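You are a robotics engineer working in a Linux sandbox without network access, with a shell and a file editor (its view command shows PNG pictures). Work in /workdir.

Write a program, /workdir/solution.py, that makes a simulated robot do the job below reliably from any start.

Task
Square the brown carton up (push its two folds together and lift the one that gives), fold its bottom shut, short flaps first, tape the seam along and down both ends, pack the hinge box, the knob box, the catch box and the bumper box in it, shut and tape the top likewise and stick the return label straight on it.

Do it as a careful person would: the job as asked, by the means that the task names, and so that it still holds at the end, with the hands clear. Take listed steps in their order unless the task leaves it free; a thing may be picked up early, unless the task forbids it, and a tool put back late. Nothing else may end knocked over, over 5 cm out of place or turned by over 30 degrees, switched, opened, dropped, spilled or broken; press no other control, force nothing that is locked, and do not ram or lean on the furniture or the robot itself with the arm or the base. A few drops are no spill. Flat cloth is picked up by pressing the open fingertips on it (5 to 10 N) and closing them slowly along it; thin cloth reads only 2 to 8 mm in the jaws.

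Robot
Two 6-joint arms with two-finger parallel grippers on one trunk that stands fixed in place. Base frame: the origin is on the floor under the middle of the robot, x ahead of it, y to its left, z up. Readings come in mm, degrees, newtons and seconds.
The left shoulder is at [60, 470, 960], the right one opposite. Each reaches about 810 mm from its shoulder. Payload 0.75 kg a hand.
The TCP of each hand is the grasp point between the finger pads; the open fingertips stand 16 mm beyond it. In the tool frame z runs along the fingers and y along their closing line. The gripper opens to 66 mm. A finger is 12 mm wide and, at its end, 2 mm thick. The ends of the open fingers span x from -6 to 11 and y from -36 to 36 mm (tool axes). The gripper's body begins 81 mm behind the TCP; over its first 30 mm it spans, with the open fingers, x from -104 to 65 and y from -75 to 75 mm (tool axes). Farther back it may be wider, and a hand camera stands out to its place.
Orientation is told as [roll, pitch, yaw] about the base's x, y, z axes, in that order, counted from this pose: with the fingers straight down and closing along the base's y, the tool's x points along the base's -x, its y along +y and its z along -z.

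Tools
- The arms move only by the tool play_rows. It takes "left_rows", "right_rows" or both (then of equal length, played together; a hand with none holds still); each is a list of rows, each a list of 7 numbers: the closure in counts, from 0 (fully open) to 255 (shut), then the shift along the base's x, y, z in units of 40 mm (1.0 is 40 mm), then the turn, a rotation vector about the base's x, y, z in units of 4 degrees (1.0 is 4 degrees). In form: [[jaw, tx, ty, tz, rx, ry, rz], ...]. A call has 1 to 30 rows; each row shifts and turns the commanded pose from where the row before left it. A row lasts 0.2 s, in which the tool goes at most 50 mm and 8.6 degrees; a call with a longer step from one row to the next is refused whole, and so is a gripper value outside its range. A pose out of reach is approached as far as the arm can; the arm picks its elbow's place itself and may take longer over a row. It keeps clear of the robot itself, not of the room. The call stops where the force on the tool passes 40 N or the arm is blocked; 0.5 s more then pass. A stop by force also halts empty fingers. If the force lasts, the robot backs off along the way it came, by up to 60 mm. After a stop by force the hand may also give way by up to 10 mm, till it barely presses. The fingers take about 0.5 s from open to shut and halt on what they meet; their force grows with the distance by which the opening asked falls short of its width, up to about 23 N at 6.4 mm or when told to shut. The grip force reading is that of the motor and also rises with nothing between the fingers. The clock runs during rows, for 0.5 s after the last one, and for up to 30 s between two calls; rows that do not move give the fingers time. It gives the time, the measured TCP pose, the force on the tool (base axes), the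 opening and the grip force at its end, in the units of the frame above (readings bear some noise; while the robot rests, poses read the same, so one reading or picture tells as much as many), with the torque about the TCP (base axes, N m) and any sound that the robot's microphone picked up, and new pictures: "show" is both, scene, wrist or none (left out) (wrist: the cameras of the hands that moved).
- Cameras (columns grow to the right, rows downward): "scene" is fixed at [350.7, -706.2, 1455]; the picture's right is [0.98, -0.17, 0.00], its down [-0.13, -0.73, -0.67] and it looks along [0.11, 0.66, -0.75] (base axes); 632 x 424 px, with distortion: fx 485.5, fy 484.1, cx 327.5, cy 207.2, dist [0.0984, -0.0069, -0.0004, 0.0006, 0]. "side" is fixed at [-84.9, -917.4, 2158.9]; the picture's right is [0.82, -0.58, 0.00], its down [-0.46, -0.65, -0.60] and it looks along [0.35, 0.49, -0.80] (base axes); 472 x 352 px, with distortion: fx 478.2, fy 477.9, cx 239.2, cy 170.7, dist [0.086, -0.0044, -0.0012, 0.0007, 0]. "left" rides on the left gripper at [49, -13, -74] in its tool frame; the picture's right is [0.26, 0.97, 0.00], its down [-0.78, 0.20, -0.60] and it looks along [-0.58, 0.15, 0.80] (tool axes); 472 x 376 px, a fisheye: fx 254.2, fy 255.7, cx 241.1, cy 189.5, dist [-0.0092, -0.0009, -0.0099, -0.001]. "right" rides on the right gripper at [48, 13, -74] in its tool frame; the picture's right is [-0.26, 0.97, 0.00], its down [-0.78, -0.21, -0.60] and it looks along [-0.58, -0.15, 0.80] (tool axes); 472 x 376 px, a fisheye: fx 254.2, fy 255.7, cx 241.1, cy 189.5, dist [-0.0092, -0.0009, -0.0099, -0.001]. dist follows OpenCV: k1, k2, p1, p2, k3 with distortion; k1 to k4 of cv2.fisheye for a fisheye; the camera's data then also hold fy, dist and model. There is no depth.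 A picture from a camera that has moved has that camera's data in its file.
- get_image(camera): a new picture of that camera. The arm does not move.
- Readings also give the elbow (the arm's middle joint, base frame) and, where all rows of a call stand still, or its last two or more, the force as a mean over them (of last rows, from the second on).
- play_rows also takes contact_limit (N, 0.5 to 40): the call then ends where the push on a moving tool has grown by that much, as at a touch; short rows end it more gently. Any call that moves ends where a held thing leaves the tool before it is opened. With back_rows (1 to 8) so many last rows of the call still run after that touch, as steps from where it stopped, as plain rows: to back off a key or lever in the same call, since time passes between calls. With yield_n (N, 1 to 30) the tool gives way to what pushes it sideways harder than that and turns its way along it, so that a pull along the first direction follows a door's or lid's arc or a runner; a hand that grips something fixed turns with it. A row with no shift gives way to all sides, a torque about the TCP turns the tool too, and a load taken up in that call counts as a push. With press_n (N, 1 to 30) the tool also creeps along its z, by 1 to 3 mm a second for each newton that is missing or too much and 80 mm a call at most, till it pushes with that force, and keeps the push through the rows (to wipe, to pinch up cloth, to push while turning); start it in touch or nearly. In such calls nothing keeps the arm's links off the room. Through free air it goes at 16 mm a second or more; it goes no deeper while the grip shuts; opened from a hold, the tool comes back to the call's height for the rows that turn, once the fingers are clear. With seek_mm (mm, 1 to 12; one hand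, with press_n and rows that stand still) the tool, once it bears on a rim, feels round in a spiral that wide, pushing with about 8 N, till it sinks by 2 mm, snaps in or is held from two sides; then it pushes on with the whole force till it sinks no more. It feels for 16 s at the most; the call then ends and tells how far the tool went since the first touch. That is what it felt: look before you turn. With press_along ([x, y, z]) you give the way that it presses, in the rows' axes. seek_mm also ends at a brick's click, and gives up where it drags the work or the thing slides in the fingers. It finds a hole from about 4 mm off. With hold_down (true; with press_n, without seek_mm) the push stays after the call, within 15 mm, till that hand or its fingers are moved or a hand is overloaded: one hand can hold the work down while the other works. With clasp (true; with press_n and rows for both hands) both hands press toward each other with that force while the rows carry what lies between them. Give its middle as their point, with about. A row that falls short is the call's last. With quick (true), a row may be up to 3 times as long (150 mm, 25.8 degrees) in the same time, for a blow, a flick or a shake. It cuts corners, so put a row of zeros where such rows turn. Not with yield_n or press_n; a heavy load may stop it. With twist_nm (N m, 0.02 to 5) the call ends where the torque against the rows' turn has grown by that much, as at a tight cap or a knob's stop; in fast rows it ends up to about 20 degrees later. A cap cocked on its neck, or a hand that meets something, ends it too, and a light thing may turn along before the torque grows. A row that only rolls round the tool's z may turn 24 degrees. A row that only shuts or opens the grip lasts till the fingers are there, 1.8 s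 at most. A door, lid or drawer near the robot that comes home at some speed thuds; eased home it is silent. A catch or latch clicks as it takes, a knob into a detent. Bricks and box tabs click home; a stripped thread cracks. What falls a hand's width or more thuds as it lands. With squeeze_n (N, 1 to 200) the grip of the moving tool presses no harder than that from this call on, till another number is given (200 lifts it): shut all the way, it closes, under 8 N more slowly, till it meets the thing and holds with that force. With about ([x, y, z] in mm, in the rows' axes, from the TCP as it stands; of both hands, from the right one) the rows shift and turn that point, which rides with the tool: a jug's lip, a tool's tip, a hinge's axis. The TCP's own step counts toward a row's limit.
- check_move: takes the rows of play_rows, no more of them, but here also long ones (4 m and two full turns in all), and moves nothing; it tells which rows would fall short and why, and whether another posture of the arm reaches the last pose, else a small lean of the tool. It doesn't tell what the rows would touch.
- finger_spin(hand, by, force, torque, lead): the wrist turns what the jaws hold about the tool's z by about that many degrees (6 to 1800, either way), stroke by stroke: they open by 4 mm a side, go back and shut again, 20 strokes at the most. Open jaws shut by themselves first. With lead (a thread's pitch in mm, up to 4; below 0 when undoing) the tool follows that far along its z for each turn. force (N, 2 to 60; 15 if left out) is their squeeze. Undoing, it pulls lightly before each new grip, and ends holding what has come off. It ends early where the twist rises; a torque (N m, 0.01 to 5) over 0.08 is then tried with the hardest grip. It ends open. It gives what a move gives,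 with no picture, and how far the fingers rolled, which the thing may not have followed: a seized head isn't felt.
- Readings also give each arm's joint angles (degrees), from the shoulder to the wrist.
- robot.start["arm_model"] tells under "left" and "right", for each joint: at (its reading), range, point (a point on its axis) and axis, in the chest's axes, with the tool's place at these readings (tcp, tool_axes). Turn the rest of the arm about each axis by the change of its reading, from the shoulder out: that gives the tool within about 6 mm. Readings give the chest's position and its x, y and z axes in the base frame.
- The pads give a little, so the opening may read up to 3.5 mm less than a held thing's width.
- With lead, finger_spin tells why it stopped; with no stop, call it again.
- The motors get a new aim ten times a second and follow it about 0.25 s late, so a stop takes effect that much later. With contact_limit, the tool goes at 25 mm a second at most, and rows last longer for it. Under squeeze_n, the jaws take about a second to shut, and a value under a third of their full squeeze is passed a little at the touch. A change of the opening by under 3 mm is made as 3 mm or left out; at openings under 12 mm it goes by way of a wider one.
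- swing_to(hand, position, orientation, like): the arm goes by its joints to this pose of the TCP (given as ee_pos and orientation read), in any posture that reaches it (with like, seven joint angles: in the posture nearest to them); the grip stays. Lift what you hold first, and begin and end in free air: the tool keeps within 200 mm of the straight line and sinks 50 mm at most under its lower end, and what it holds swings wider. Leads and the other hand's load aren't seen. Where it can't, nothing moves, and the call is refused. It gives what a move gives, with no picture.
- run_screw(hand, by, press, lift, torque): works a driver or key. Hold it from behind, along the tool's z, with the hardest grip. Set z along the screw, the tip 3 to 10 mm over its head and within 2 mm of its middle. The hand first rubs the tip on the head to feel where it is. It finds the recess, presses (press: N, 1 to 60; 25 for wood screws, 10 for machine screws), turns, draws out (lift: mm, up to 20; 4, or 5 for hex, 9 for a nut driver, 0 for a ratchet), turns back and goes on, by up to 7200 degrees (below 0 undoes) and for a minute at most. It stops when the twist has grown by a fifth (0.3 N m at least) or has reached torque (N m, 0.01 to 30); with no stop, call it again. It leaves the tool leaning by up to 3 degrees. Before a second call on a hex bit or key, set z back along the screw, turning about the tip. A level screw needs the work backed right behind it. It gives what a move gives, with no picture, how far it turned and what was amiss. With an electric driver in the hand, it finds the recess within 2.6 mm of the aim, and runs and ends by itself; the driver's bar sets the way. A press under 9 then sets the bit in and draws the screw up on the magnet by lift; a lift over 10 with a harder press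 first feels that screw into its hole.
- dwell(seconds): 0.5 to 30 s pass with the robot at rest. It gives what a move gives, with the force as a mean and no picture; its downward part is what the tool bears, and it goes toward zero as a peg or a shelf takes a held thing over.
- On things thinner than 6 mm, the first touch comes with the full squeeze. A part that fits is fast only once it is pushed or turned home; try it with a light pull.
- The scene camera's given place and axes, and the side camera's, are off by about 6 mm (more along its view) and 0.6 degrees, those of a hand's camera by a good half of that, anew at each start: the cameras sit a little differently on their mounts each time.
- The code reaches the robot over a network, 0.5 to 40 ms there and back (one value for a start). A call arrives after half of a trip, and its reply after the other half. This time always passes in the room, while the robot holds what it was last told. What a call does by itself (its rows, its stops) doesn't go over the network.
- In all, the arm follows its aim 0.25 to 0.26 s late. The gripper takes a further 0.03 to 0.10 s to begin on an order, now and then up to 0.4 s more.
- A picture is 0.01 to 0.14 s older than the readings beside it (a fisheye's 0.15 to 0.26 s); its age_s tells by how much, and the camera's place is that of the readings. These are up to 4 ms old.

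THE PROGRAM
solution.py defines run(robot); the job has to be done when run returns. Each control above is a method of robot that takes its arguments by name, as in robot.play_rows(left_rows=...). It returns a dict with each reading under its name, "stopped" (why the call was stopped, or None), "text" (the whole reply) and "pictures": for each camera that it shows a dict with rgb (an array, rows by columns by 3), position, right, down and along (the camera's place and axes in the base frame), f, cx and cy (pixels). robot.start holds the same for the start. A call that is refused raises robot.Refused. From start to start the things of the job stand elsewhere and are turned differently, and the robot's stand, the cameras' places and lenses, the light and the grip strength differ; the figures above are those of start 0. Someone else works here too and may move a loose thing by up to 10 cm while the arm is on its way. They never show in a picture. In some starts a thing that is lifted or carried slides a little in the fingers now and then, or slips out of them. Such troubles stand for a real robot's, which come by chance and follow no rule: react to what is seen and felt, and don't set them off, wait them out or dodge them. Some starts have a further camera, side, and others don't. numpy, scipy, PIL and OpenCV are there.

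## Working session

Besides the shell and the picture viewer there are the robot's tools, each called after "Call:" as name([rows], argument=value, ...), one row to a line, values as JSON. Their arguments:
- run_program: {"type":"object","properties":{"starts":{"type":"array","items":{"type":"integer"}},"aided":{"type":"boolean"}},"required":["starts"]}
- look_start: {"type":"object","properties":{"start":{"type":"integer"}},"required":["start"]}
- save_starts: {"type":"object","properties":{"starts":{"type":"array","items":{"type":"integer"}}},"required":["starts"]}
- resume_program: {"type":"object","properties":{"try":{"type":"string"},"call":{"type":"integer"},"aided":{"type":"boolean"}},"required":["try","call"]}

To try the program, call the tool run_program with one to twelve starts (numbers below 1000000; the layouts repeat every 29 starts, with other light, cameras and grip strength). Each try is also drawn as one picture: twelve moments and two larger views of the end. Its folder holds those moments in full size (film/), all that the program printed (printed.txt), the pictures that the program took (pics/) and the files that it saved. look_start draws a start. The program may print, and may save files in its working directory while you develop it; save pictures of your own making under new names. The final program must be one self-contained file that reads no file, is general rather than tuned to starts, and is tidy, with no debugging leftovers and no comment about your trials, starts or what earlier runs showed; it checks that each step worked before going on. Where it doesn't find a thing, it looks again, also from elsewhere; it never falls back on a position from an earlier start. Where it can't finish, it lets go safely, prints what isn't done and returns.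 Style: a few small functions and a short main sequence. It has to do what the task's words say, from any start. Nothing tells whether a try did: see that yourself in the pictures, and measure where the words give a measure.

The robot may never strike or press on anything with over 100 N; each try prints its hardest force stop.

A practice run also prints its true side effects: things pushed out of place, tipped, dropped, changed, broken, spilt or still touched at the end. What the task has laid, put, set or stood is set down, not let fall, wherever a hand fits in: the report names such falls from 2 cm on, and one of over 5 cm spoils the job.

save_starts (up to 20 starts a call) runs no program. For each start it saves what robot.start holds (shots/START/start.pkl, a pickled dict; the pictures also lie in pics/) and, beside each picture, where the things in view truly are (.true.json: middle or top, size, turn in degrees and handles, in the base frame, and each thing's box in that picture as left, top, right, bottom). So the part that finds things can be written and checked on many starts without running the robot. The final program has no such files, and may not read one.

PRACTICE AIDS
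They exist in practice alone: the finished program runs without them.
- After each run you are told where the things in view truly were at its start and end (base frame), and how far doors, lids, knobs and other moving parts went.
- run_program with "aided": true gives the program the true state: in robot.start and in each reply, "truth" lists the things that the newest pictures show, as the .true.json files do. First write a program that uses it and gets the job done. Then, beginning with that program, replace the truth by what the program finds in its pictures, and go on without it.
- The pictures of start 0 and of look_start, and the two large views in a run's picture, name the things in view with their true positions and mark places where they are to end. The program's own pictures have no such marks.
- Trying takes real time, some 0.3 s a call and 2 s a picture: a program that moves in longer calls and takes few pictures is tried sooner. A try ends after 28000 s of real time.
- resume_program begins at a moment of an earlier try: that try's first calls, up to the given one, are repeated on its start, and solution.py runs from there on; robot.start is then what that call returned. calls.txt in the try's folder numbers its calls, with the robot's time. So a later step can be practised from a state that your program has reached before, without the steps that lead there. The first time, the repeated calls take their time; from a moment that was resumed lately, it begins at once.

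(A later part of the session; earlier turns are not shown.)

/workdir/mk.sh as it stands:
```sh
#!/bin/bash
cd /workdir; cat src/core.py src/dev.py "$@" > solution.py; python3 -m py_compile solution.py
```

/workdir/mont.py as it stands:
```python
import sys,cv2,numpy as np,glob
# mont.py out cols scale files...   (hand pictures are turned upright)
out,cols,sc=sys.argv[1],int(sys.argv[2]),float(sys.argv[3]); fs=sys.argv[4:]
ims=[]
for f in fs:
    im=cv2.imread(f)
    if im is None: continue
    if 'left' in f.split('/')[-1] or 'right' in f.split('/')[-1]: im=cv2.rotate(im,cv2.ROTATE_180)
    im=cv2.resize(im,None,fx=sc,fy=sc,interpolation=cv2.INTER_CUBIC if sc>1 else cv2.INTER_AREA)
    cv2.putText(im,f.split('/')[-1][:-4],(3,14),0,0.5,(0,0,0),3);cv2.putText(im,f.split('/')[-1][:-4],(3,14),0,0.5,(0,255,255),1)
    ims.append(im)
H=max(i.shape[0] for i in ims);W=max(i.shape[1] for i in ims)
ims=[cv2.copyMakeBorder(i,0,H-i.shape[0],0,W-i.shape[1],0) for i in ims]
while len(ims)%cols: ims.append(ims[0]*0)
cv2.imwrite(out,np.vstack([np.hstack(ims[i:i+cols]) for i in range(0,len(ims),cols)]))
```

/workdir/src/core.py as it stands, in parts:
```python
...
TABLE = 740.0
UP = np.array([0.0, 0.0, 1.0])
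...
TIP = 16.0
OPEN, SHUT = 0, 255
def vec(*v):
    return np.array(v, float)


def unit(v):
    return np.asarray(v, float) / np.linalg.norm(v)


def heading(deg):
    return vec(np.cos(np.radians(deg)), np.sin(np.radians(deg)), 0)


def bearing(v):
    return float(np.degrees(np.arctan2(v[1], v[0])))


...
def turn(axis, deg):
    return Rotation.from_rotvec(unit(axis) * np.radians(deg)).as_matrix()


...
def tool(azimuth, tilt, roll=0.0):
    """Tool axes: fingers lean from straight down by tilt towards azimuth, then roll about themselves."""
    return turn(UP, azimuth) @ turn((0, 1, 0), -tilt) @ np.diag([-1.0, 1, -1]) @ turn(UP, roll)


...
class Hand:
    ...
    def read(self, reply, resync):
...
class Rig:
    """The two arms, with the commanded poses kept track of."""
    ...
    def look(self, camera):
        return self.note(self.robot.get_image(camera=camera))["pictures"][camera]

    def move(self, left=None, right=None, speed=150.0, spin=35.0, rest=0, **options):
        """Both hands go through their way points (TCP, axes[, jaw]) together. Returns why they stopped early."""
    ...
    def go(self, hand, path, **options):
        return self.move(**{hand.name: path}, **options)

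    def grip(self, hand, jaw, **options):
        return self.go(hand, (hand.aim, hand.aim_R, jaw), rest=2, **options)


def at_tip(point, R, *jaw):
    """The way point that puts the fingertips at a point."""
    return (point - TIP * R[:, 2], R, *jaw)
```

```bash
cd /workdir; D=$(ls -d runs/* | tail -1); echo $D; cat $D/printed.txt; ls $D/pics | grep png | tr '\n' ' '
```

```text
runs/004_start15
[ 441.2 -106.1  740. ] [ 0.2 -1.   0. ] [ 1.   0.2 -0. ]
[above] t=3.3 | l tip=[403.4  97.  820.7] err=[-2.6  1.3  0.7] 0.9d F=[-1.5  0.9  1.9] w=0.0 | r tip=[ 471.2 -309.9  821.4] err=[-4.6 -1.8  1.3] 1.6d F=[-5.1 -0.3  1.1] w=0.0
     lw=2 rw=2 rbf=-0 lbf=0 Kw=178 ltf=0 rtf=-0 Kbf=0  carton:[428.0, -33.0, 742.0] y-80.0 t0 inside:[384.0, -40.0, 818.0] y-80.0 tNone pe gun:[454.0, -469.0, 769.0] y11.0 t0
[ 42.8  24.    0.  111.2  44.3  15.4 -57.8] [   7.6   24.4    0.   107.6   40.9   47.6 -100.2]
[z20] t=5.3 | l tip=[404.1  95.3 763.4] err=[-1.9 -0.3  3.3] 1.1d F=[-0.2  0.2  1.9] w=0.0 | r tip=[ 474.3 -308.4  766.1] err=[-1.6 -0.4  6. ] 1.3d F=[1. 0. 2.] w=0.0
[z10] t=6.4 | l tip=[403.2  96.3 752.1] err=[-2.8  0.7  2. ] 1.0d F=[-0.7  0.6  1.2] w=0.0 | r tip=[ 473.5 -308.6  756.5] err=[-2.4 -0.6  6.4] 1.4d F=[ 1.  -0.8  1. ] w=0.0
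[z5] t=7.5 | l tip=[403.2  96.5 748. ] err=[-2.8  0.9  2.9] 0.9d F=[-2.6  4.3  6.8] w=0.0 | r tip=[ 472.9 -308.4  750.9] err=[-2.9 -0.4  5.8] 1.5d F=[ 0.  -0.2  3.2] w=0.0
[z0] t=8.7 | l tip=[404.6  95.7 748.3] err=[-1.5  0.1  8.1] 1.2d F=[-7.7  8.4 15.5] w=0.0 | r tip=[ 471.9 -308.2  745.3] err=[-3.9 -0.2  5.2] 1.7d F=[-3.4 -0.8  5.7] w=0.0
[z-5] t=9.8 | l tip=[405.5  95.1 748.1] err=[-0.7 -0.4 12.9] 1.5d F=[-15.8  16.7  26.9] w=0.0 | r tip=[ 472.3 -308.2  745. ] err=[-3.5 -0.3  9.9] 1.6d F=[-9.7 -3.9 13.9] w=0.0
[z-10] t=10.6 | l tip=[407.3  95.1 749.1] err=[0. 0. 0.] 0.0d F=[ 0.1 -0.3 -0.5] w=0.0 | r tip=[ 471.9 -308.1  745.6] err=[0. 0. 0.] 0.0d F=[-2.4 -2.3  6.7] w=0.0 STOP stopped in row 2 (left hand): the force on the tool passed its limit at 40 N (the readings are from after the stop); the commanded pose is now the mea
[z0] t=11.8 | l tip=[407.4  95.5 747.7] err=[ 1.1 -0.2  7.6] 0.7d F=[-8.6 10.7 15.1] w=0.3 | r tip=[ 472.9 -308.1  744.8] err=[-3.2 -0.1  4.7] 0.8d F=[-10.9  -5.2  16.9] w=0.0
[touch] t=12.9 | l tip=[409.7  92.3 748.2] err=[0. 0. 0.] 0.0d F=[ 0.6 -1.5 -0.4] w=0.0 | r tip=[ 474.2 -307.   745.4] err=[0. 0. 0.] 0.0d F=[-2.1 -0.1  2.9] w=0.0 STOP stopped in row 3 (left hand): the force on the tool passed its limit at 40 N (the readings are from after the stop); the commanded pose is now the mea
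     rw=2 lw=2 rbf=-0 lbf=0 ltf=0 rtf=-0 Kw=178 Kbf=0  carton:[428.0, -33.0, 742.0] y-80.0 t0 inside:[384.0, -40.0, 818.0] y-80.0 tNone pe gun:[454.0, -469.0, 769.0] y11.0 t0
[a5] t=None | l tip=[409.3  92.3 748.2] err=[-0.3  0.   0. ] 0.3d F=[ 1.2 -1.  -0.6] w=0.0 | r tip=[ 468.4 -285.5  745.7] err=[-3.4 -1.6 -7. ] 0.7d F=[ 2.4  0.1 -3. ] w=0.0
     rw=2 lw=2 rbf=-0 Kw=178 rtf=-0 lbf=0 ltf=0 Kbf=0 Ktf=0  carton:[427.0, -25.0, 742.0] y-80.0 t0 inside:[383.0, -33.0, 818.0] y-80.0 tNone
[a10] t=None | l tip=[409.2  92.3 748.2] err=[-0.4  0.   0. ] 0.2d F=[ 0.7 -1.9 -1.2] w=0.0 | r tip=[ 469.3 -284.5  756.1] err=[-2.2 -2.2 -9.2] 0.7d F=[ 1.8 -0.1 -4. ] w=0.0
     rw=2 lw=2 rbf=-0 Kw=178 rtf=-0 lbf=0 ltf=0 Kbf=0 Ktf=0  carton:[427.0, -25.0, 742.0] y-80.0 t0 inside:[383.0, -33.0, 818.0] y-80.0 tNone
[a20] t=None | l tip=[409.2  92.4 748.2] err=[-0.4  0.1  0. ] 0.3d F=[ 1.2 -2.   0.7] w=0.0 | r tip=[ 468.3 -278.6  781. ] err=[-2.1 -2.8 -8.9] 0.8d F=[ 1.7 -0.2 -5. ] w=0.0
     rw=2 lw=2 Kw=178 rbf=-0 lbf=0 rtf=-0 ltf=0 Kbf=0 Ktf=0  carton:[427.0, -25.0, 742.0] y-80.0 t0 inside:[383.0, -33.0, 818.0] y-80.0 tNone
[a30] t=None | l tip=[409.1  92.5 748.2] err=[-0.5  0.2  0. ] 0.3d F=[-0.2 -2.3 -0.1] w=0.0 | r tip=[ 464.2 -269.3  803.5] err=[-4.3 -4.1 -9.4] 1.2d F=[-0.8  0.2 -3.4] w=0.0
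     lw=2 rw=2 Kw=178 lbf=0 rbf=-0 ltf=0 rtf=-0 Kbf=0 Ktf=0  carton:[427.0, -25.0, 742.0] y-80.0 t0 inside:[383.0, -33.0, 818.0] y-80.0 tNone
[a45] t=None | l tip=[409.3  92.5 747.8] err=[-0.3  0.2 -0.4] 0.3d F=[ 1.  -1.3 -0.5] w=0.0 | r tip=[ 462.6 -246.5  831.2] err=[ -1.9  -4.  -11.9] 1.3d F=[ 0.2  0.2 -4.2] w=0.0
     lw=2 rw=2 Kw=178 lbf=0 ltf=0 rbf=-0 rtf=-0 Kbf=0 Ktf=0  carton:[427.0, -25.0, 742.0] y-80.0 t0 inside:[383.0, -33.0, 818.0] y-80.0 tNone
[a60] t=None | l tip=[409.3  92.6 747.8] err=[-0.3  0.3 -0.4] 0.3d F=[ 0.6 -0.9  0.8] w=0.0 | r tip=[ 457.8 -215.4  853.6] err=[ -1.5  -2.7 -12.7] 1.3d F=[ 0.4 -0.5 -3.6] w=0.0
     lw=2 rw=2 lbf=0 Kw=178 ltf=0 rbf=-0 Kbf=0 rtf=-0 Ktf=0  carton:[427.0, -25.0, 742.0] y-80.0 t0 inside:[383.0, -33.0, 818.0] y-80.0 tNone
[a75] t=None | l tip=[409.2  92.6 747.8] err=[-0.4  0.3 -0.4] 0.3d F=[ 1.  -0.8  0.2] w=0.0 | r tip=[ 453.3 -181.9  868.8] err=[ -0.   -3.8 -12.1] 1.3d F=[-0.4 -0.6 -4.1] w=0.0
     lw=2 lbf=0 ltf=0 Kw=178 rw=2 fbf=0 Kbf=0 ftf=0 Ktf=0  carton:[427.0, -25.0, 742.0] y-80.0 t0 inside:[383.0, -33.0, 818.0] y-80.0 tNone
[a90] t=None | l tip=[409.2  92.7 747.8] err=[-0.4  0.4 -0.4] 0.3d F=[-0.1 -1.5 -0.2] w=0.0 | r tip=[ 447.4 -145.   882.8] err=[ 0.3 -4.2 -3.2] 0.8d F=[-4.9 -3.   0.6] w=0.0
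     lw=2 lbf=0 ltf=0 Kw=178 fbf=0 ftf=0 rw=2 Kbf=0 Ktf=0  carton:[427.0, -25.0, 742.0] y-80.0 t0 inside:[383.0, -33.0, 818.0] y-80.0 tNone
[rel] t=None | l tip=[409.2  92.8 747.8] err=[-0.4  0.5 -0.4] 0.3d F=[ 0.8 -0.8  0. ] w=0.0 | r tip=[ 460.6 -201.3  877.7] err=[ 3.3 -1.4 -8.2] 0.9d F=[ 5.7  3.2 -1.9] w=0.0
     lw=2 lbf=0 ltf=0 Kw=178 rw=2 fbf=0 ftf=0 rtf=-0 Ktf=0  carton:[427.0, -25.0, 742.0] y-80.0 t0 inside:[383.0, -33.0, 818.0] y-80.0 tNone
[rel] t=None | l tip=[409.1  92.8 747.8] err=[-0.5  0.5 -0.4] 0.3d F=[ 0.1 -1.4  0.2] w=0.0 | r tip=[ 470.  -279.9  915.6] err=[ -0.8  -1.3 -10.4] 1.3d F=[-0.2 -0.4 -3.8] w=0.0
     lw=2 lbf=0 ltf=0 fbf=0 ftf=0 rw=2 Kw=178 rbf=-0 rtf=-0  carton:[427.0, -25.0, 742.0] y-80.0 t0 inside:[383.0, -33.0, 818.0] y-80.0 tNone
89.21947169303894
000_left.png 000_right.png 000_scene.png 000_side.png 002_scene.png 003_left.png 004_right.png 013_scene.png 014_left.png 015_right.png 017_scene.png 018_left.png 019_right.png 021_scene.png 023_scene.png 025_scene.png 027_scene.png 029_scene.png 031_scene.png 033_scene.png 035_scene.png 037_scene.png 039_scene.png 
```

```bash
cd /workdir; P=runs/004_start15/pics; python3 mont.py v/a.png 3 1.3 $P/014_left.png $P/015_right.png $P/013_scene.png $P/018_left.png $P/019_right.png $P/021_scene.png
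```

```text
(no output)
```

View /workdir/v/a.png

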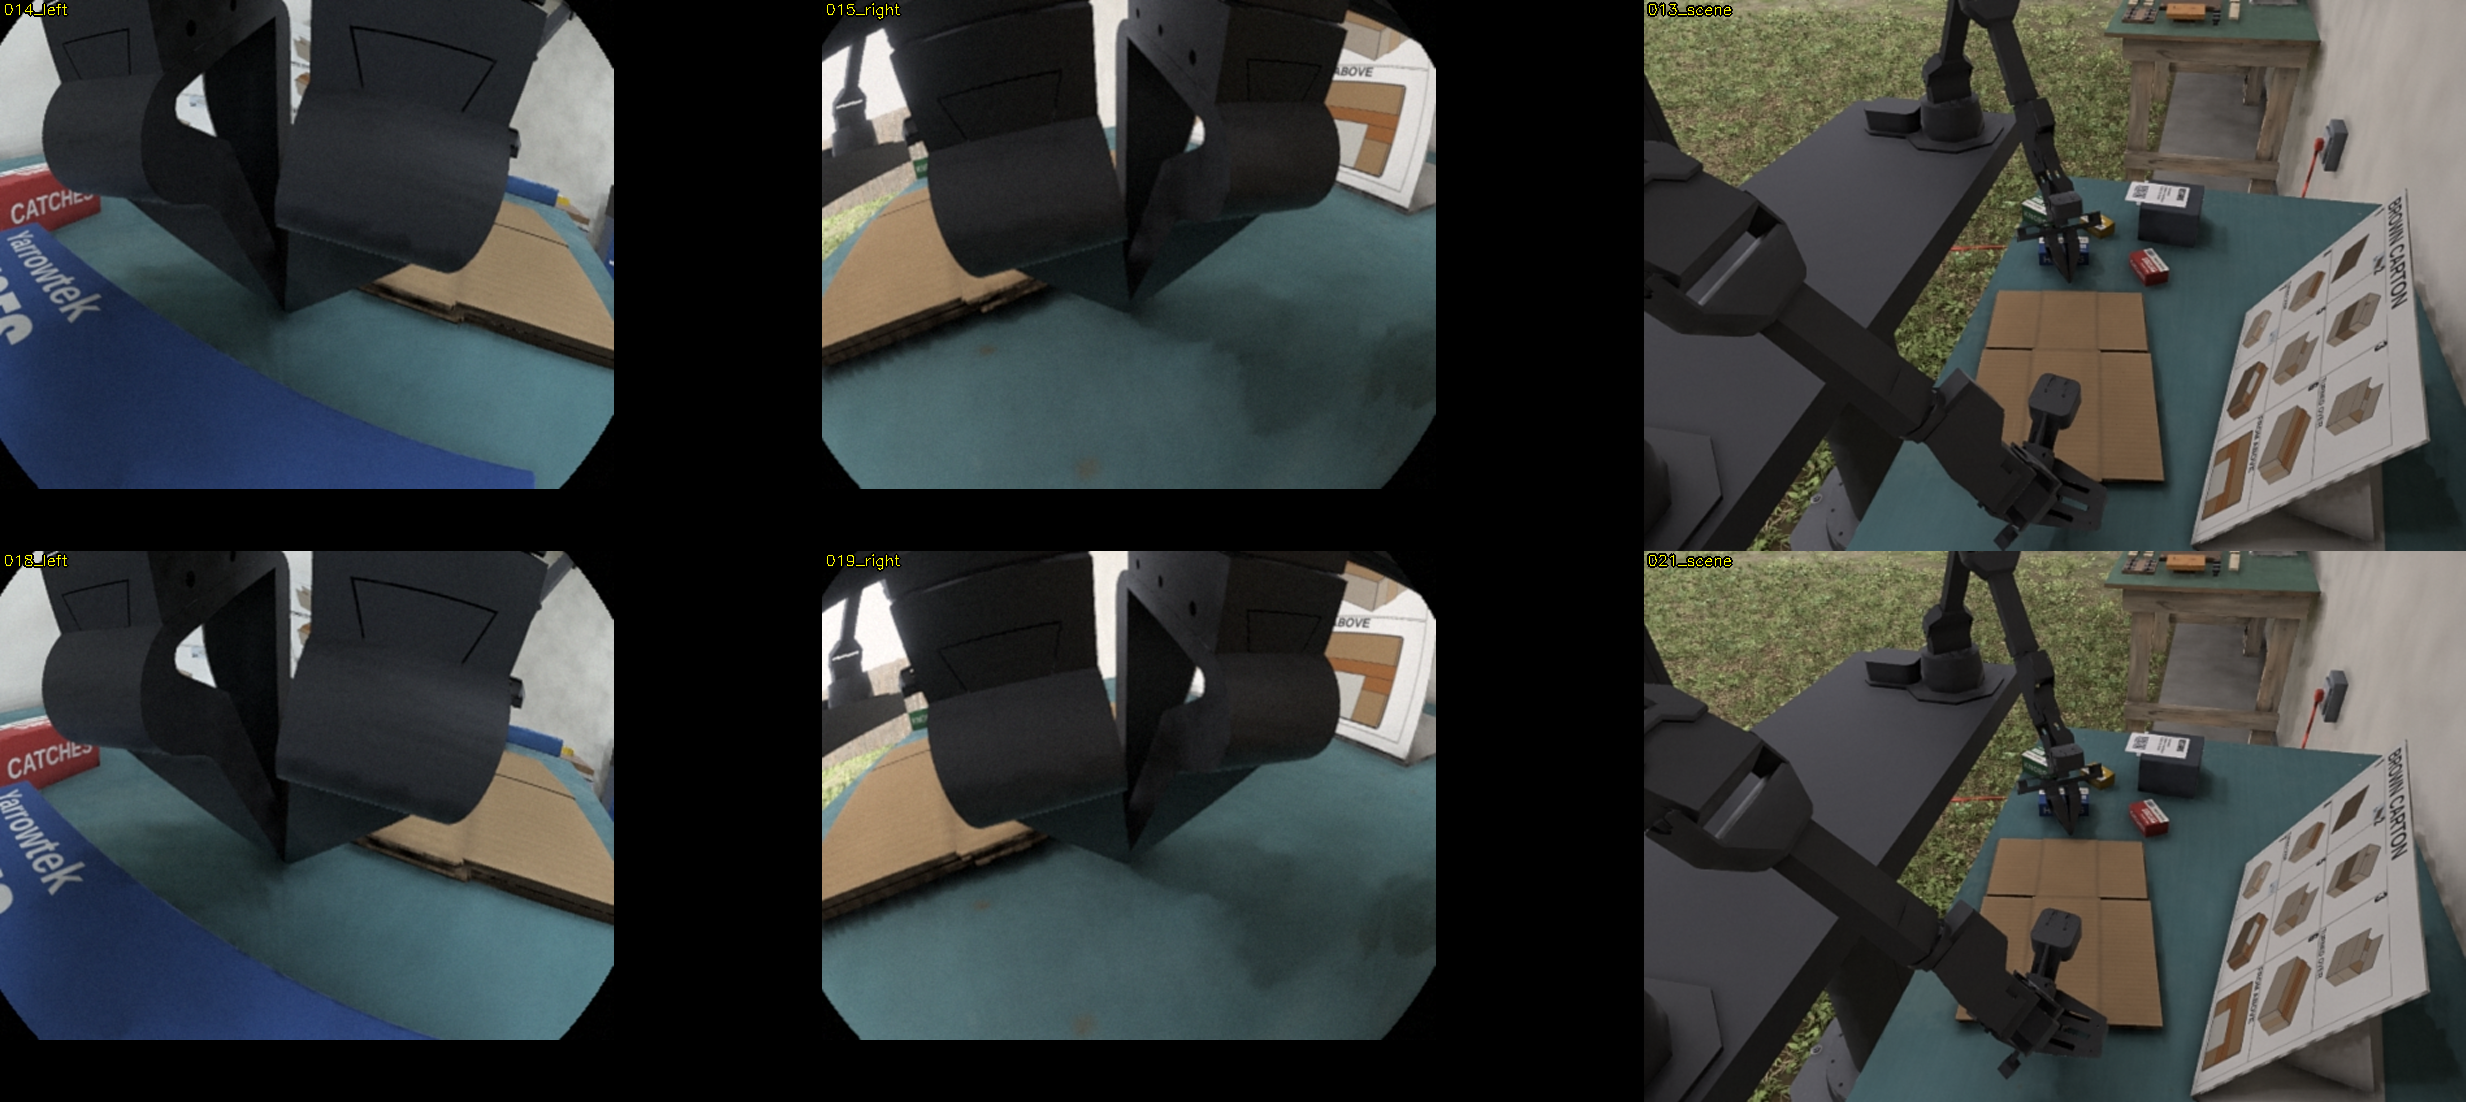

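```bash
cd /workdir; cat > src/dev.py <<'E'

np.set_printoptions(precision=0, suppress=True, linewidth=200)
import builtins
def print(*a):
    with open('log.txt', 'a') as f: builtins.print(*a, file=f)
KNOWN = {}
def truth(rig):
    now = {t['name'].replace('brown carton ', ''): t for t in rig.reply.get('truth', [])}
    KNOWN.update(now)
    return now
def fm(v): return ','.join(f'{x:.0f}' for x in v)
def log(rig, tag='', hands='lr', parts=True):
    r = rig.reply; T = truth(rig)
    s = f"[{tag}] #{CALLS[0]}"
    for h in (rig.left, rig.right):
        if h.name[0] in hands: s += f" {h.name[0]}: tip {fm(h.p + TIP * h.R[:, 2])} e {fm(h.p - h.aim)} F {fm(h.force)} w{h.width:.0f} |"
    if parts:
        for n in sorted(T):
            t = T[n]
            if 'now' in t and (abs(t['now']) > 1.5) and n not in ('back wall',) and not (n == 'right wall' and 'left wall' in T): s += ' ' + ''.join(w[0] for w in n.replace('back','K').split()) + f"={t['now']:.0f}"
        for n in ('brown carton', 'inside') + (tuple(parts) if parts is not True else ()):
            if n in T: t = T[n]; s += f" {n[-6:]}:{fm(t.get('centre', t.get('top')))} y{t['yaw']:.0f}" + (f" t{t['tilt']}" if t.get('tilt') else '')
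    print(s)
CALLS = [0]
class Spy:
    def __init__(s, robot): s._r = robot; s.start = robot.start; s.Refused = robot.Refused
    def __getattr__(s, n):
        f = getattr(s._r, n)
        def g(**k):
            r = f(**k); CALLS[0] += 1
            if r.get('stopped'): print(f'  #{CALLS[0]} STOP', str(r['stopped'])[:130])
            for key in r:
                if not key.startswith(('left_', 'right_', 'chest', 'left joints', 'right joints')) and key not in ('stopped', 'text', 'time_s', 'truth', 'pictures'): print(f'  #{CALLS[0]}', key, str(r[key])[:200])
            if 'truth' in r:
                with open('truth.jsonl', 'a') as fh:
                    import json; fh.write(json.dumps({'call': CALLS[0], 'fn': n, 'truth': r['truth'], **{a: r[a] for a in r if a.endswith(('ee_pos', 'orientation', 'angles', 'force', 'width', 'torque', 'time_s'))}}) + '\n')
            return r
        return g
def snap(rig, *cams):
    for c in cams or ('scene',): rig.look(c)
def flat_frame(T):
    t = T['back wall']; c = vec(*t['centre'])
    a = vec(*t['axis']); u = unit(np.cross(UP, a))
    if u[1] > 0: u = -u
    c[2] = TABLE
    return c - 75 * u, u, np.cross(UP, u)
def tip(h): return h.p + TIP * h.R[:, 2]
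E
cat > last.sh <<'E'
#!/bin/bash
cd /workdir; D=$(ls -d runs/* | tail -1); echo $D $(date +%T); F=$(find $D -name log.txt); cat $F; tail -c 1500 $D/printed.txt; ls $D/pics | grep png | grep -v ^000 | sed 's/.png//' | tr '\n' ' '; ln -sfn /workdir/$D/pics /workdir/P
E
chmod +x last.sh
cat > exp/e1.py <<'E'
def run(robot):
    rig=Rig(Spy(robot)); L,R=rig.left,rig.right
    c,u,v=flat_frame(truth(rig))
    au=bearing(u)
    RL=tool(au+10,38); RR=tool(au+180-10,40)
    lf=c-185*u; rf=c+185*u
    rig.move(left=at_tip(lf-12*u+80*UP,RL,SHUT),right=at_tip(rf+20*u+80*UP,RR,SHUT)); log(rig,'above')
    rig.move(left=at_tip(lf-12*u+20*UP,RL),right=at_tip(rf+20*u+20*UP,RR))
    rig.move(left=at_tip(lf-12*u-20*UP,RL),contact_limit=5); log(rig,'l')
    rig.move(right=at_tip(rf+20*u-20*UP,RR),contact_limit=5); log(rig,'r')
    z=tip(R)[2]-TABLE
    rig.move(right=at_tip(rf-25*u+z*UP,RR),speed=30,rest=2); snap(rig,'right'); log(rig,'push')
    hinge=c+35*u-12*u+z*UP
    for a in (10,20,45,70,90):
        p=hinge+136*(np.cos(np.radians(a))*u+np.sin(np.radians(a))*UP)
        rig.move(right=at_tip(p,RR),speed=60,rest=1); snap(rig); log(rig,f'a{a}')
    rig.move(right=at_tip(p+140*u+20*UP,RR),speed=80,rest=5); snap(rig); log(rig,f'rel')
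E
./mk.sh exp/e1.py
```

```text
(no output)
```

Call:
run_program(starts=[15], aided=true)

```text
start 15: the program ran to its end; ended at 20 s after 18 calls; force stops 0; side effects: none; picture: runs/005_start15/film.png
truly, at the start (base frame, mm): brown carton middle [428.0, -33.0, 742.0], turned -80.0 degrees; hinge box middle [375.0, 179.0, 755.0], turned -167.0 degrees; brown carton inside top [384.0, -40.0, 818.0], turned -80.0 degrees; knob box middle [308.0, 296.0, 760.0], turned -29.0 degrees; catch box middle [534.0, 162.0, 754.0], turned 122.0 degrees; bumper box middle [419.0, 286.0, 752.0], turned -36.0 degrees; return label middle [530.0, 322.0, 815.0], turned -93.0 degrees; brown carton front bottom flap middle [340.0, -48.0, 742.0], turned to 0.0 degrees (shut 90.0, open 0.0); brown carton left bottom flap middle [338.0, -13.0, 748.0], turned to 0.0 degrees (shut 90.0, open 0.0); brown carton back bottom flap middle [366.0, -196.0, 751.0], turned to 0.0 degrees (shut 90.0, open 0.0); brown carton left wall middle [421.0, 2.0, 748.0], turned to 2.0 degrees (shut 90.0, open 0.0); brown carton back wall middle [454.0, -180.0, 751.0], turned to 178.0 degrees (shut 90.0, open 0.0); brown carton right bottom flap middle [376.0, -230.0, 744.0], turned to -0.0 degrees (shut 90.0, open 0.0); brown carton right wall middle [460.0, -215.0, 744.0], turned to 2.0 degrees (shut 90.0, open 0.0); label feeder middle [556.0, 320.0, 777.0], turned -93.0 degrees; brown carton left top flap middle [505.0, 17.0, 748.0], turned to 0.0 degrees (shut 90.0, open 0.0)
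truly, at the end (base frame, mm): brown carton middle [426.0, -27.0, 742.0], turned -79.0 degrees; hinge box middle [375.0, 179.0, 755.0], turned -167.0 degrees; brown carton inside top [382.0, -35.0, 818.0], turned -79.0 degrees; knob box middle [308.0, 296.0, 760.0], turned -29.0 degrees; catch box middle [534.0, 162.0, 754.0], turned 122.0 degrees; bumper box middle [419.0, 286.0, 752.0], turned -36.0 degrees; return label middle [530.0, 322.0, 815.0], turned -93.0 degrees; brown carton left wall middle [419.0, 8.0, 748.0], turned to 2.0 degrees (shut 90.0, open 0.0); brown carton left bottom flap middle [336.0, -8.0, 748.0], turned to 0.0 degrees (shut 90.0, open 0.0); brown carton left top flap middle [502.0, 23.0, 748.0], turned to 0.0 degrees (shut 90.0, open 0.0); brown carton front bottom flap middle [338.0, -44.0, 742.0], turned to 0.0 degrees (shut 90.0, open 0.0); brown carton front top flap middle [513.0, -10.0, 742.0], turned to 0.0 degrees (shut 90.0, open 0.0); brown carton right wall middle [460.0, -209.0, 744.0], turned to 2.0 degrees (shut 90.0, open 0.0); brown carton back wall middle [453.0, -174.0, 751.0], turned to 178.0 degrees (shut 90.0, open 0.0); brown carton right bottom flap middle [377.0, -225.0, 744.0], turned to -0.0 degrees (shut 90.0, open 0.0); brown carton right top flap middle [543.0, -193.0, 744.0], turned to -0.0 degrees (shut 90.0, open 0.0)
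truly, parts that move: brown carton front bottom flap turns from 90 (shut) to 0 (open) degrees: 0 at the start, 0 to 0 on the way, 0 at the end; brown carton left bottom flap turns from 90 (shut) to 0 (open) degrees: 0 at the start, 0 to 0 on the way, 0 at the end; brown carton back bottom flap turns from 90 (shut) to 0 (open) degrees: 0 at the start, 0 to 0 on the way, 0 at the end; brown carton left wall turns from 90 (shut) to 0 (open) degrees: 2 at the start, 2 to 2 on the way, 2 at the end; brown carton back wall turns from 90 (shut) to 0 (open) degrees: 178 at the start, 178 to 178 on the way, 178 at the end; brown carton right bottom flap turns from 90 (shut) to 0 (open) degrees: -0 at the start, -0 to -0 on the way, -0 at the end; brown carton right wall turns from 90 (shut) to 0 (open) degrees: 2 at the start, 2 to 2 on the way, 2 at the end; brown carton left top flap turns from 90 (shut) to 0 (open) degrees: 0 at the start, 0 to 0 on the way, 0 at the end
```

```bash
cd /workdir; ./last.sh; python3 mont.py v/a.png 4 0.75 $(ls P/*.png | grep -v /000)
```

```text
runs/005_start15 17:20:46
[above] #1 l: tip 404,91,819 e -3,3,-1 F -4,2,2 w0 | r: tip 470,-308,823 e -5,-0,3 F -5,0,1 w0 | lw=2 carton:428,-33,742 y-80 inside:384,-40,818 y-80
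  #3 STOP stopped in row 2 (left hand): the force on the tool changed by as much as was asked; the commanded pose now lies on the row's line
  #3 stopped in row 2 (left hand) the force on the tool changed by as much as was asked; the commanded pose now lies on the row's line, as far along as the tool got
[l] #3 l: tip 404,90,749 e 0,0,0 F 1,-2,1 w0 | r: tip 469,-307,765 e -6,1,4 F 0,0,2 w0 | lw=2 carton:428,-33,742 y-80 inside:384,-40,818 y-80
  #4 STOP stopped in row 1 (right hand): the force on the tool changed by as much as was asked; the commanded pose now lies on the row's lin
  #4 stopped in row 1 (right hand) the force on the tool changed by as much as was asked; the commanded pose now lies on the row's line, as far along as the tool got
[r] #4 l: tip 404,90,749 e -0,-0,0 F 0,-1,0 w0 | r: tip 467,-303,761 e 0,0,0 F 1,2,0 w0 | lw=2 carton:428,-33,742 y-80 inside:384,-40,818 y-80
  #6 taken 
[push] #6 l: tip 404,90,749 e -0,-0,0 F -1,-0,-1 w0 | r: tip 470,-270,759 e 1,-6,-2 F 5,1,-2 w0 | lw=2 carton:426,-27,742 y-79 inside:382,-36,819 y-79
  #8 taken 
[a10] #8 l: tip 404,90,749 e -0,-0,0 F -0,-0,0 w0 | r: tip 472,-266,782 e 4,-5,-2 F 5,2,-4 w0 | lw=2 carton:426,-27,742 y-79 inside:382,-35,818 y-79
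  #10 taken 
[a20] #10 l: tip 404,90,749 e -0,-0,0 F 0,0,0 w0 | r: tip 470,-259,804 e 3,-5,-3 F 4,1,-4 w0 | lw=2 carton:426,-27,742 y-79 inside:382,-35,818 y-79
  #12 taken 
[a45] #12 l: tip 404,90,749 e -0,-0,0 F -0,-1,1 w0 | r: tip 461,-229,850 e -1,-6,-6 F -0,-1,-4 w0 | lw=2 carton:426,-27,742 y-79 inside:382,-35,818 y-79
  #14 taken 
[a70] #14 l: tip 404,90,749 e -0,-0,0 F 0,-0,1 w0 | r: tip 453,-182,880 e -0,-8,-9 F 0,0,-2 w0 | lw=2 carton:426,-27,742 y-79 inside:382,-35,818 y-79
  #16 taken 
[a90] #16 l: tip 404,90,749 e -0,-0,0 F 0,1,0 w0 | r: tip 446,-136,897 e 1,-7,0 F -3,-2,0 w0 | lw=2 carton:426,-27,742 y-79 inside:382,-35,818 y-79
  #18 taken 
[rel] #18 l: tip 404,90,749 e -0,-0,0 F 0,0,0 w0 | r: tip 473,-270,913 e 4,-4,-4 F 3,-0,-2 w0 | lw=2 carton:426,-27,742 y-79 inside:382,-35,818 y-79
007_right 009_scene 011_scene 013_scene 015_scene 017_scene 019_scene 
```

View /workdir/v/a.png

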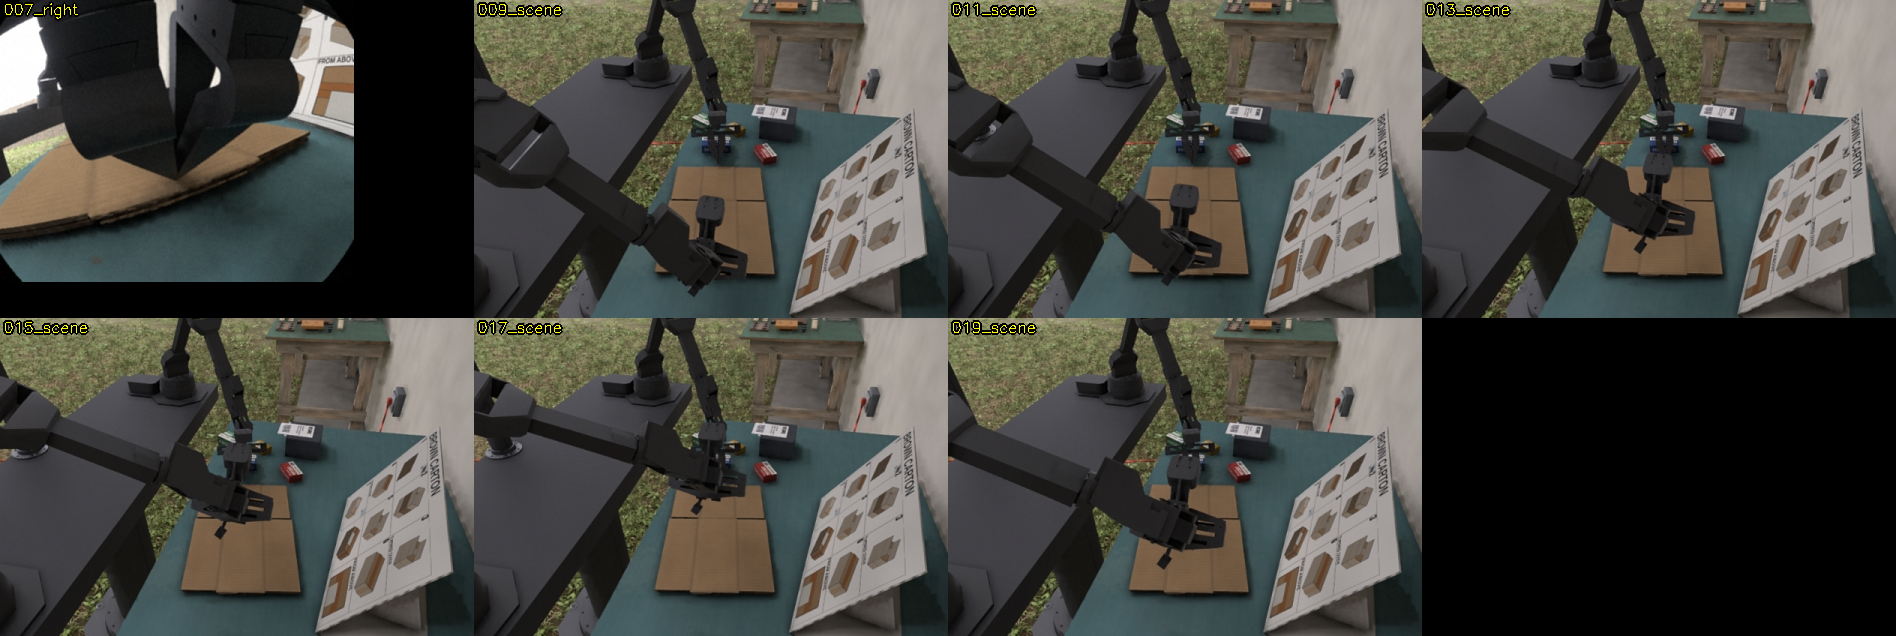

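```bash
cd /workdir; python3 - <<'E'
s=open('src/dev.py').read()
s=s.replace("""            for key in r:
                if not key.startswith(('left_', 'right_', 'chest', 'left joints', 'right joints')) and key not in ('stopped', 'text', 'time_s', 'truth', 'pictures')""","""            for key in r:
                if not key.startswith(('left_', 'right_', 'chest', 'left joints', 'right joints', 'stopped')) and key not in ('taken', 'text', 'time_s', 'truth', 'pictures')""")
s+='''
def feel(rig, hand, way, reach, step=4.0):
    for _ in range(int(reach / step)):
        before = hand.p
        rig.go(hand, (hand.aim + step * way, hand.aim_R), speed=40)
        if (hand.p - before) @ way < 0.3 * step and hand.force @ way < -7:
            return True
    return False
'''
open('src/dev.py','w').write(s)
E
cat > last.sh <<'E'
#!/bin/bash
# last.sh [n]: show the n last runs
cd /workdir; i=0; for D in $(ls -d runs/* | tail -${1:-1}); do i=$((i+1)); echo "== $D $(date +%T)"; F=$(find $D -name log.txt); [ -n "$F" ] && cat $F; tail -c 1500 $D/printed.txt; ls $D/pics | grep png | grep -v ^000 | sed 's/.png//' | tr '\n' ' '; echo; ln -sfn /workdir/$D/pics /workdir/P;  ln -sfn /workdir/$D/pics /workdir/P$i; done
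E
cat > exp/e1.py <<'E'
def square(rig):
    L,R=rig.left,rig.right
    c,u,v=flat_frame(truth(rig))
    au=bearing(u)
    RL=tool(au+10,38); RR=tool(au+180-10,30)
    lf=c-185*u; rf=c+185*u
    rig.move(left=at_tip(lf-12*u+80*UP,RL,SHUT),right=at_tip(rf+20*u+80*UP,RR,SHUT))
    rig.move(left=at_tip(lf-12*u+10*UP,RL),right=at_tip(rf+20*u+6*UP,RR)); log(rig,'low')
    feel(rig,L,-UP,24); feel(rig,R,-UP,24); log(rig,'felt')
    z=tip(R)[2]-TABLE
    rig.move(right=at_tip(rf-25*u+z*UP,RR),speed=30,rest=2); snap(rig,'right'); log(rig,'push')
    hinge=c+35*u-12*u+z*UP
    for a in (10,20,45,70,90):
        p=hinge+134*(np.cos(np.radians(a))*u+np.sin(np.radians(a))*UP)
        rig.move(right=at_tip(p,RR),speed=60,rest=1); snap(rig); log(rig,f'a{a}')
    rig.move(right=at_tip(p+140*u+20*UP,RR),speed=80,rest=5); snap(rig); log(rig,f'rel')
def gun(rig):
    L,R=rig.left,rig.right
    rig.move(right=(vec(430,-380,930),tool(0,0))); snap(rig,'right')
    g=truth(rig)['blue tape gun']; print(g)
    h=vec(*g['handles'][0]); a=g['yaw']+10
    h=h+20*heading(a)
    RR=tool(a,0)
    rig.move(right=(h+120*UP,RR),left=(vec(380,100,1000),tool(-60,60))); snap(rig,'right')
    rig.move(right=(h-8*UP,RR),speed=80); snap(rig,'right'); log(rig,'down','r',['blue tape gun'])
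    rig.grip(R,SHUT); snap(rig,'right'); log(rig,'grip','r',['blue tape gun'])
    rig.move(right=(h+150*UP,RR),speed=80,rest=3); snap(rig,'right','scene'); log(rig,'lift','r',['blue tape gun']); print(truth(rig).get('blue tape gun'))
    rig.move(right=(vec(400,-250,1000),tool(45,0)),speed=80,rest=3); snap(rig,'left'); log(rig,'show','r',['blue tape gun']); print(truth(rig).get('blue tape gun'))
    Rh=np.stack([UP,heading(90),heading(0)],1); Rh[:,1]=np.cross(Rh[:,2],Rh[:,0])
    rig.move(right=[(vec(430,-250,1100),tool(90,0))],speed=80,rest=3); snap(rig,'left','scene'); log(rig,'show','r',['blue tape gun']); print(truth(rig).get('blue tape gun'))
    rig.move(right=[(vec(430,-200,1120),turn((1,0,0),-90)@tool(90,0))],speed=80,rest=3); snap(rig,'left','scene','right'); log(rig,'hang','r',['blue tape gun']); print(truth(rig).get('blue tape gun'),R.q)
def run(robot):
    t0=time.time()
    rig=Rig(Spy(robot))
    if rig.left.p[0]>390: square(rig)
    else: gun(rig)
    print(t0%10000,time.time()%10000)
E
./mk.sh exp/e1.py
```

```text
(no output)
```

Call:
run_program(starts=[15,22], aided=true)

```text
start 15: the program ran to its end; ended at 23 s after 21 calls; force stops 0; side effects: none; picture: runs/006_start15/film.png
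truly, at the start (base frame, mm): brown carton middle [428.0, -33.0, 742.0], turned -80.0 degrees; hinge box middle [375.0, 179.0, 755.0], turned -167.0 degrees; brown carton inside top [384.0, -40.0, 818.0], turned -80.0 degrees; knob box middle [308.0, 296.0, 760.0], turned -29.0 degrees; catch box middle [534.0, 162.0, 754.0], turned 122.0 degrees; bumper box middle [419.0, 286.0, 752.0], turned -36.0 degrees; return label middle [530.0, 322.0, 815.0], turned -93.0 degrees; brown carton front bottom flap middle [340.0, -48.0, 742.0], turned to 0.0 degrees (shut 90.0, open 0.0); brown carton left bottom flap middle [338.0, -13.0, 748.0], turned to 0.0 degrees (shut 90.0, open 0.0); brown carton back bottom flap middle [366.0, -196.0, 751.0], turned to 0.0 degrees (shut 90.0, open 0.0); brown carton left wall middle [421.0, 2.0, 748.0], turned to 2.0 degrees (shut 90.0, open 0.0); brown carton back wall middle [454.0, -180.0, 751.0], turned to 178.0 degrees (shut 90.0, open 0.0); brown carton right bottom flap middle [376.0, -230.0, 744.0], turned to -0.0 degrees (shut 90.0, open 0.0); brown carton right wall middle [460.0, -215.0, 744.0], turned to 2.0 degrees (shut 90.0, open 0.0); label feeder middle [556.0, 320.0, 777.0], turned -93.0 degrees; brown carton left top flap middle [505.0, 17.0, 748.0], turned to 0.0 degrees (shut 90.0, open 0.0)
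truly, at the end (base frame, mm): brown carton middle [431.0, -17.0, 742.0], turned -77.0 degrees; hinge box middle [375.0, 179.0, 755.0], turned -167.0 degrees; brown carton inside top [388.0, -26.0, 818.0], turned -77.0 degrees; knob box middle [308.0, 296.0, 760.0], turned -29.0 degrees; catch box middle [534.0, 162.0, 754.0], turned 122.0 degrees; bumper box middle [419.0, 286.0, 752.0], turned -36.0 degrees; return label middle [530.0, 322.0, 815.0], turned -93.0 degrees; brown carton left wall middle [423.0, 18.0, 748.0], turned to 2.0 degrees (shut 90.0, open 0.0); brown carton left bottom flap middle [341.0, -1.0, 748.0], turned to 0.1 degrees (shut 90.0, open 0.0); brown carton left top flap middle [506.0, 36.0, 748.0], turned to 0.1 degrees (shut 90.0, open 0.0); brown carton front bottom flap middle [344.0, -36.0, 742.0], turned to -0.0 degrees (shut 90.0, open 0.0); brown carton front top flap middle [518.0, 3.0, 742.0], turned to -0.0 degrees (shut 90.0, open 0.0); brown carton right wall middle [471.0, -197.0, 744.0], turned to 2.0 degrees (shut 90.0, open 0.0); brown carton right bottom flap middle [388.0, -216.0, 744.0], turned to 0.1 degrees (shut 90.0, open 0.0); brown carton back wall middle [464.0, -163.0, 751.0], turned to 178.0 degrees (shut 90.0, open 0.0); brown carton back bottom flap middle [377.0, -182.0, 751.0], turned to 0.3 degrees (shut 90.0, open 0.0)
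truly, parts that move: brown carton front bottom flap turns from 90 (shut) to 0 (open) degrees: 0 at the start, -0.1 to 0 on the way, -0 at the end; brown carton left bottom flap turns from 90 (shut) to 0 (open) degrees: 0 at the start, 0 to 0.1 on the way, 0.1 at the end; brown carton back bottom flap turns from 90 (shut) to 0 (open) degrees: 0 at the start, 0 to 0.3 on the way, 0.3 at the end; brown carton left wall turns from 90 (shut) to 0 (open) degrees: 2 at the start, 2 to 2 on the way, 2 at the end; brown carton back wall turns from 90 (shut) to 0 (open) degrees: 178 at the start, 178 to 178 on the way, 178 at the end; brown carton right bottom flap turns from 90 (shut) to 0 (open) degrees: -0 at the start, -0.3 to 0.1 on the way, 0.1 at the end; brown carton right wall turns from 90 (shut) to 0 (open) degrees: 2 at the start, 2 to 2 on the way, 2 at the end; brown carton left top flap turns from 90 (shut) to 0 (open) degrees: 0 at the start, 0 to 0.1 on the way, 0.1 at the end

start 22: the program ran to its end; ended at 20 s after 20 calls; force stops 0; side effects: return gun is still touched; picture: runs/006_start22/film.png
truly, at the start (base frame, mm): brown carton middle [319.0, -41.0, 742.0], turned -74.0 degrees; hinge box middle [409.0, 166.0, 755.0], turned -175.0 degrees; brown carton inside top [276.0, -54.0, 818.0], turned -74.0 degrees; knob box middle [333.0, 383.0, 760.0], turned 152.0 degrees; catch box middle [531.0, 121.0, 754.0], turned -169.0 degrees; bumper box middle [350.0, 277.0, 752.0], turned -70.0 degrees; return label middle [523.0, 255.0, 815.0], turned -84.0 degrees; brown carton left wall middle [309.0, -8.0, 748.0], turned to 2.0 degrees (shut 90.0, open 0.0); brown carton left bottom flap middle [228.0, -31.0, 748.0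], turned to 0.0 degrees (shut 90.0, open 0.0); brown carton front bottom flap middle [234.0, -66.0, 742.0], turned to 0.0 degrees (shut 90.0, open 0.0); label feeder middle [549.0, 257.0, 777.0], turned -84.0 degrees; brown carton left top flap middle [391.0, 16.0, 748.0], turned to 0.0 degrees (shut 90.0, open 0.0); brown carton front top flap middle [405.0, -17.0, 742.0], turned to 0.0 degrees (shut 90.0, open 0.0); brown carton back wall middle [361.0, -185.0, 751.0], turned to 178.0 degrees (shut 90.0, open 0.0); brown carton back bottom flap middle [275.0, -210.0, 751.0], turned to 0.0 degrees (shut 90.0, open 0.0); brown carton back top flap middle [446.0, -161.0, 751.0], turned to 0.0 degrees (shut 90.0, open 0.0)
truly, at the end (base frame, mm): hinge box middle [409.0, 166.0, 755.0], turned -175.0 degrees; brown carton inside top [276.0, -54.0, 818.0], turned -74.0 degrees; knob box middle [333.0, 383.0, 760.0], turned 152.0 degrees; catch box middle [531.0, 121.0, 754.0], turned -169.0 degrees; bumper box middle [350.0, 277.0, 752.0], turned -70.0 degrees; return label middle [523.0, 255.0, 815.0], turned -84.0 degrees; blue tape gun middle [416.0, -230.0, 1016.0], turned 65.0 degrees; brown carton left top flap middle [391.0, 16.0, 748.0], turned to 0.0 degrees (shut 90.0, open 0.0); brown carton left wall middle [309.0, -8.0, 748.0], turned to 2.0 degrees (shut 90.0, open 0.0); brown carton front top flap middle [405.0, -17.0, 742.0], turned to 0.0 degrees (shut 90.0, open 0.0); brown carton left bottom flap middle [228.0, -31.0, 748.0], turned to 0.0 degrees (shut 90.0, open 0.0); label feeder middle [549.0, 257.0, 777.0], turned -84.0 degrees; brown carton front bottom flap middle [234.0, -66.0, 742.0], turned to 0.0 degrees (shut 90.0, open 0.0); brown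 carton back top flap middle [446.0, -161.0, 751.0], turned to 0.0 degrees (shut 90.0, open 0.0); brown carton right top flap middle [452.0, -196.0, 744.0], turned to -0.0 degrees (shut 90.0, open 0.0); brown carton back wall middle [361.0, -185.0, 751.0], turned to 178.0 degrees (shut 90.0, open 0.0)
truly, parts that move: brown carton left wall turns from 90 (shut) to 0 (open) degrees: 2 at the start, 2 to 2 on the way, 2 at the end; brown carton left bottom flap turns from 90 (shut) to 0 (open) degrees: 0 at the start, 0 to 0 on the way, 0 at the end; brown carton front bottom flap turns from 90 (shut) to 0 (open) degrees: 0 at the start, 0 to 0 on the way, 0 at the end; brown carton left top flap turns from 90 (shut) to 0 (open) degrees: 0 at the start, 0 to 0 on the way, 0 at the end; brown carton front top flap turns from 90 (shut) to 0 (open) degrees: 0 at the start, 0 to 0 on the way, 0 at the end; brown carton back wall turns from 90 (shut) to 0 (open) degrees: 178 at the start, 178 to 178 on the way, 178 at the end; brown carton back bottom flap turns from 90 (shut) to 0 (open) degrees: 0 at the start, 0 to 0 on the way, 0 at the end; brown carton back top flap turns from 90 (shut) to 0 (open) degrees: 0 at the start, 0 to 0 on the way, 0 at the end
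```

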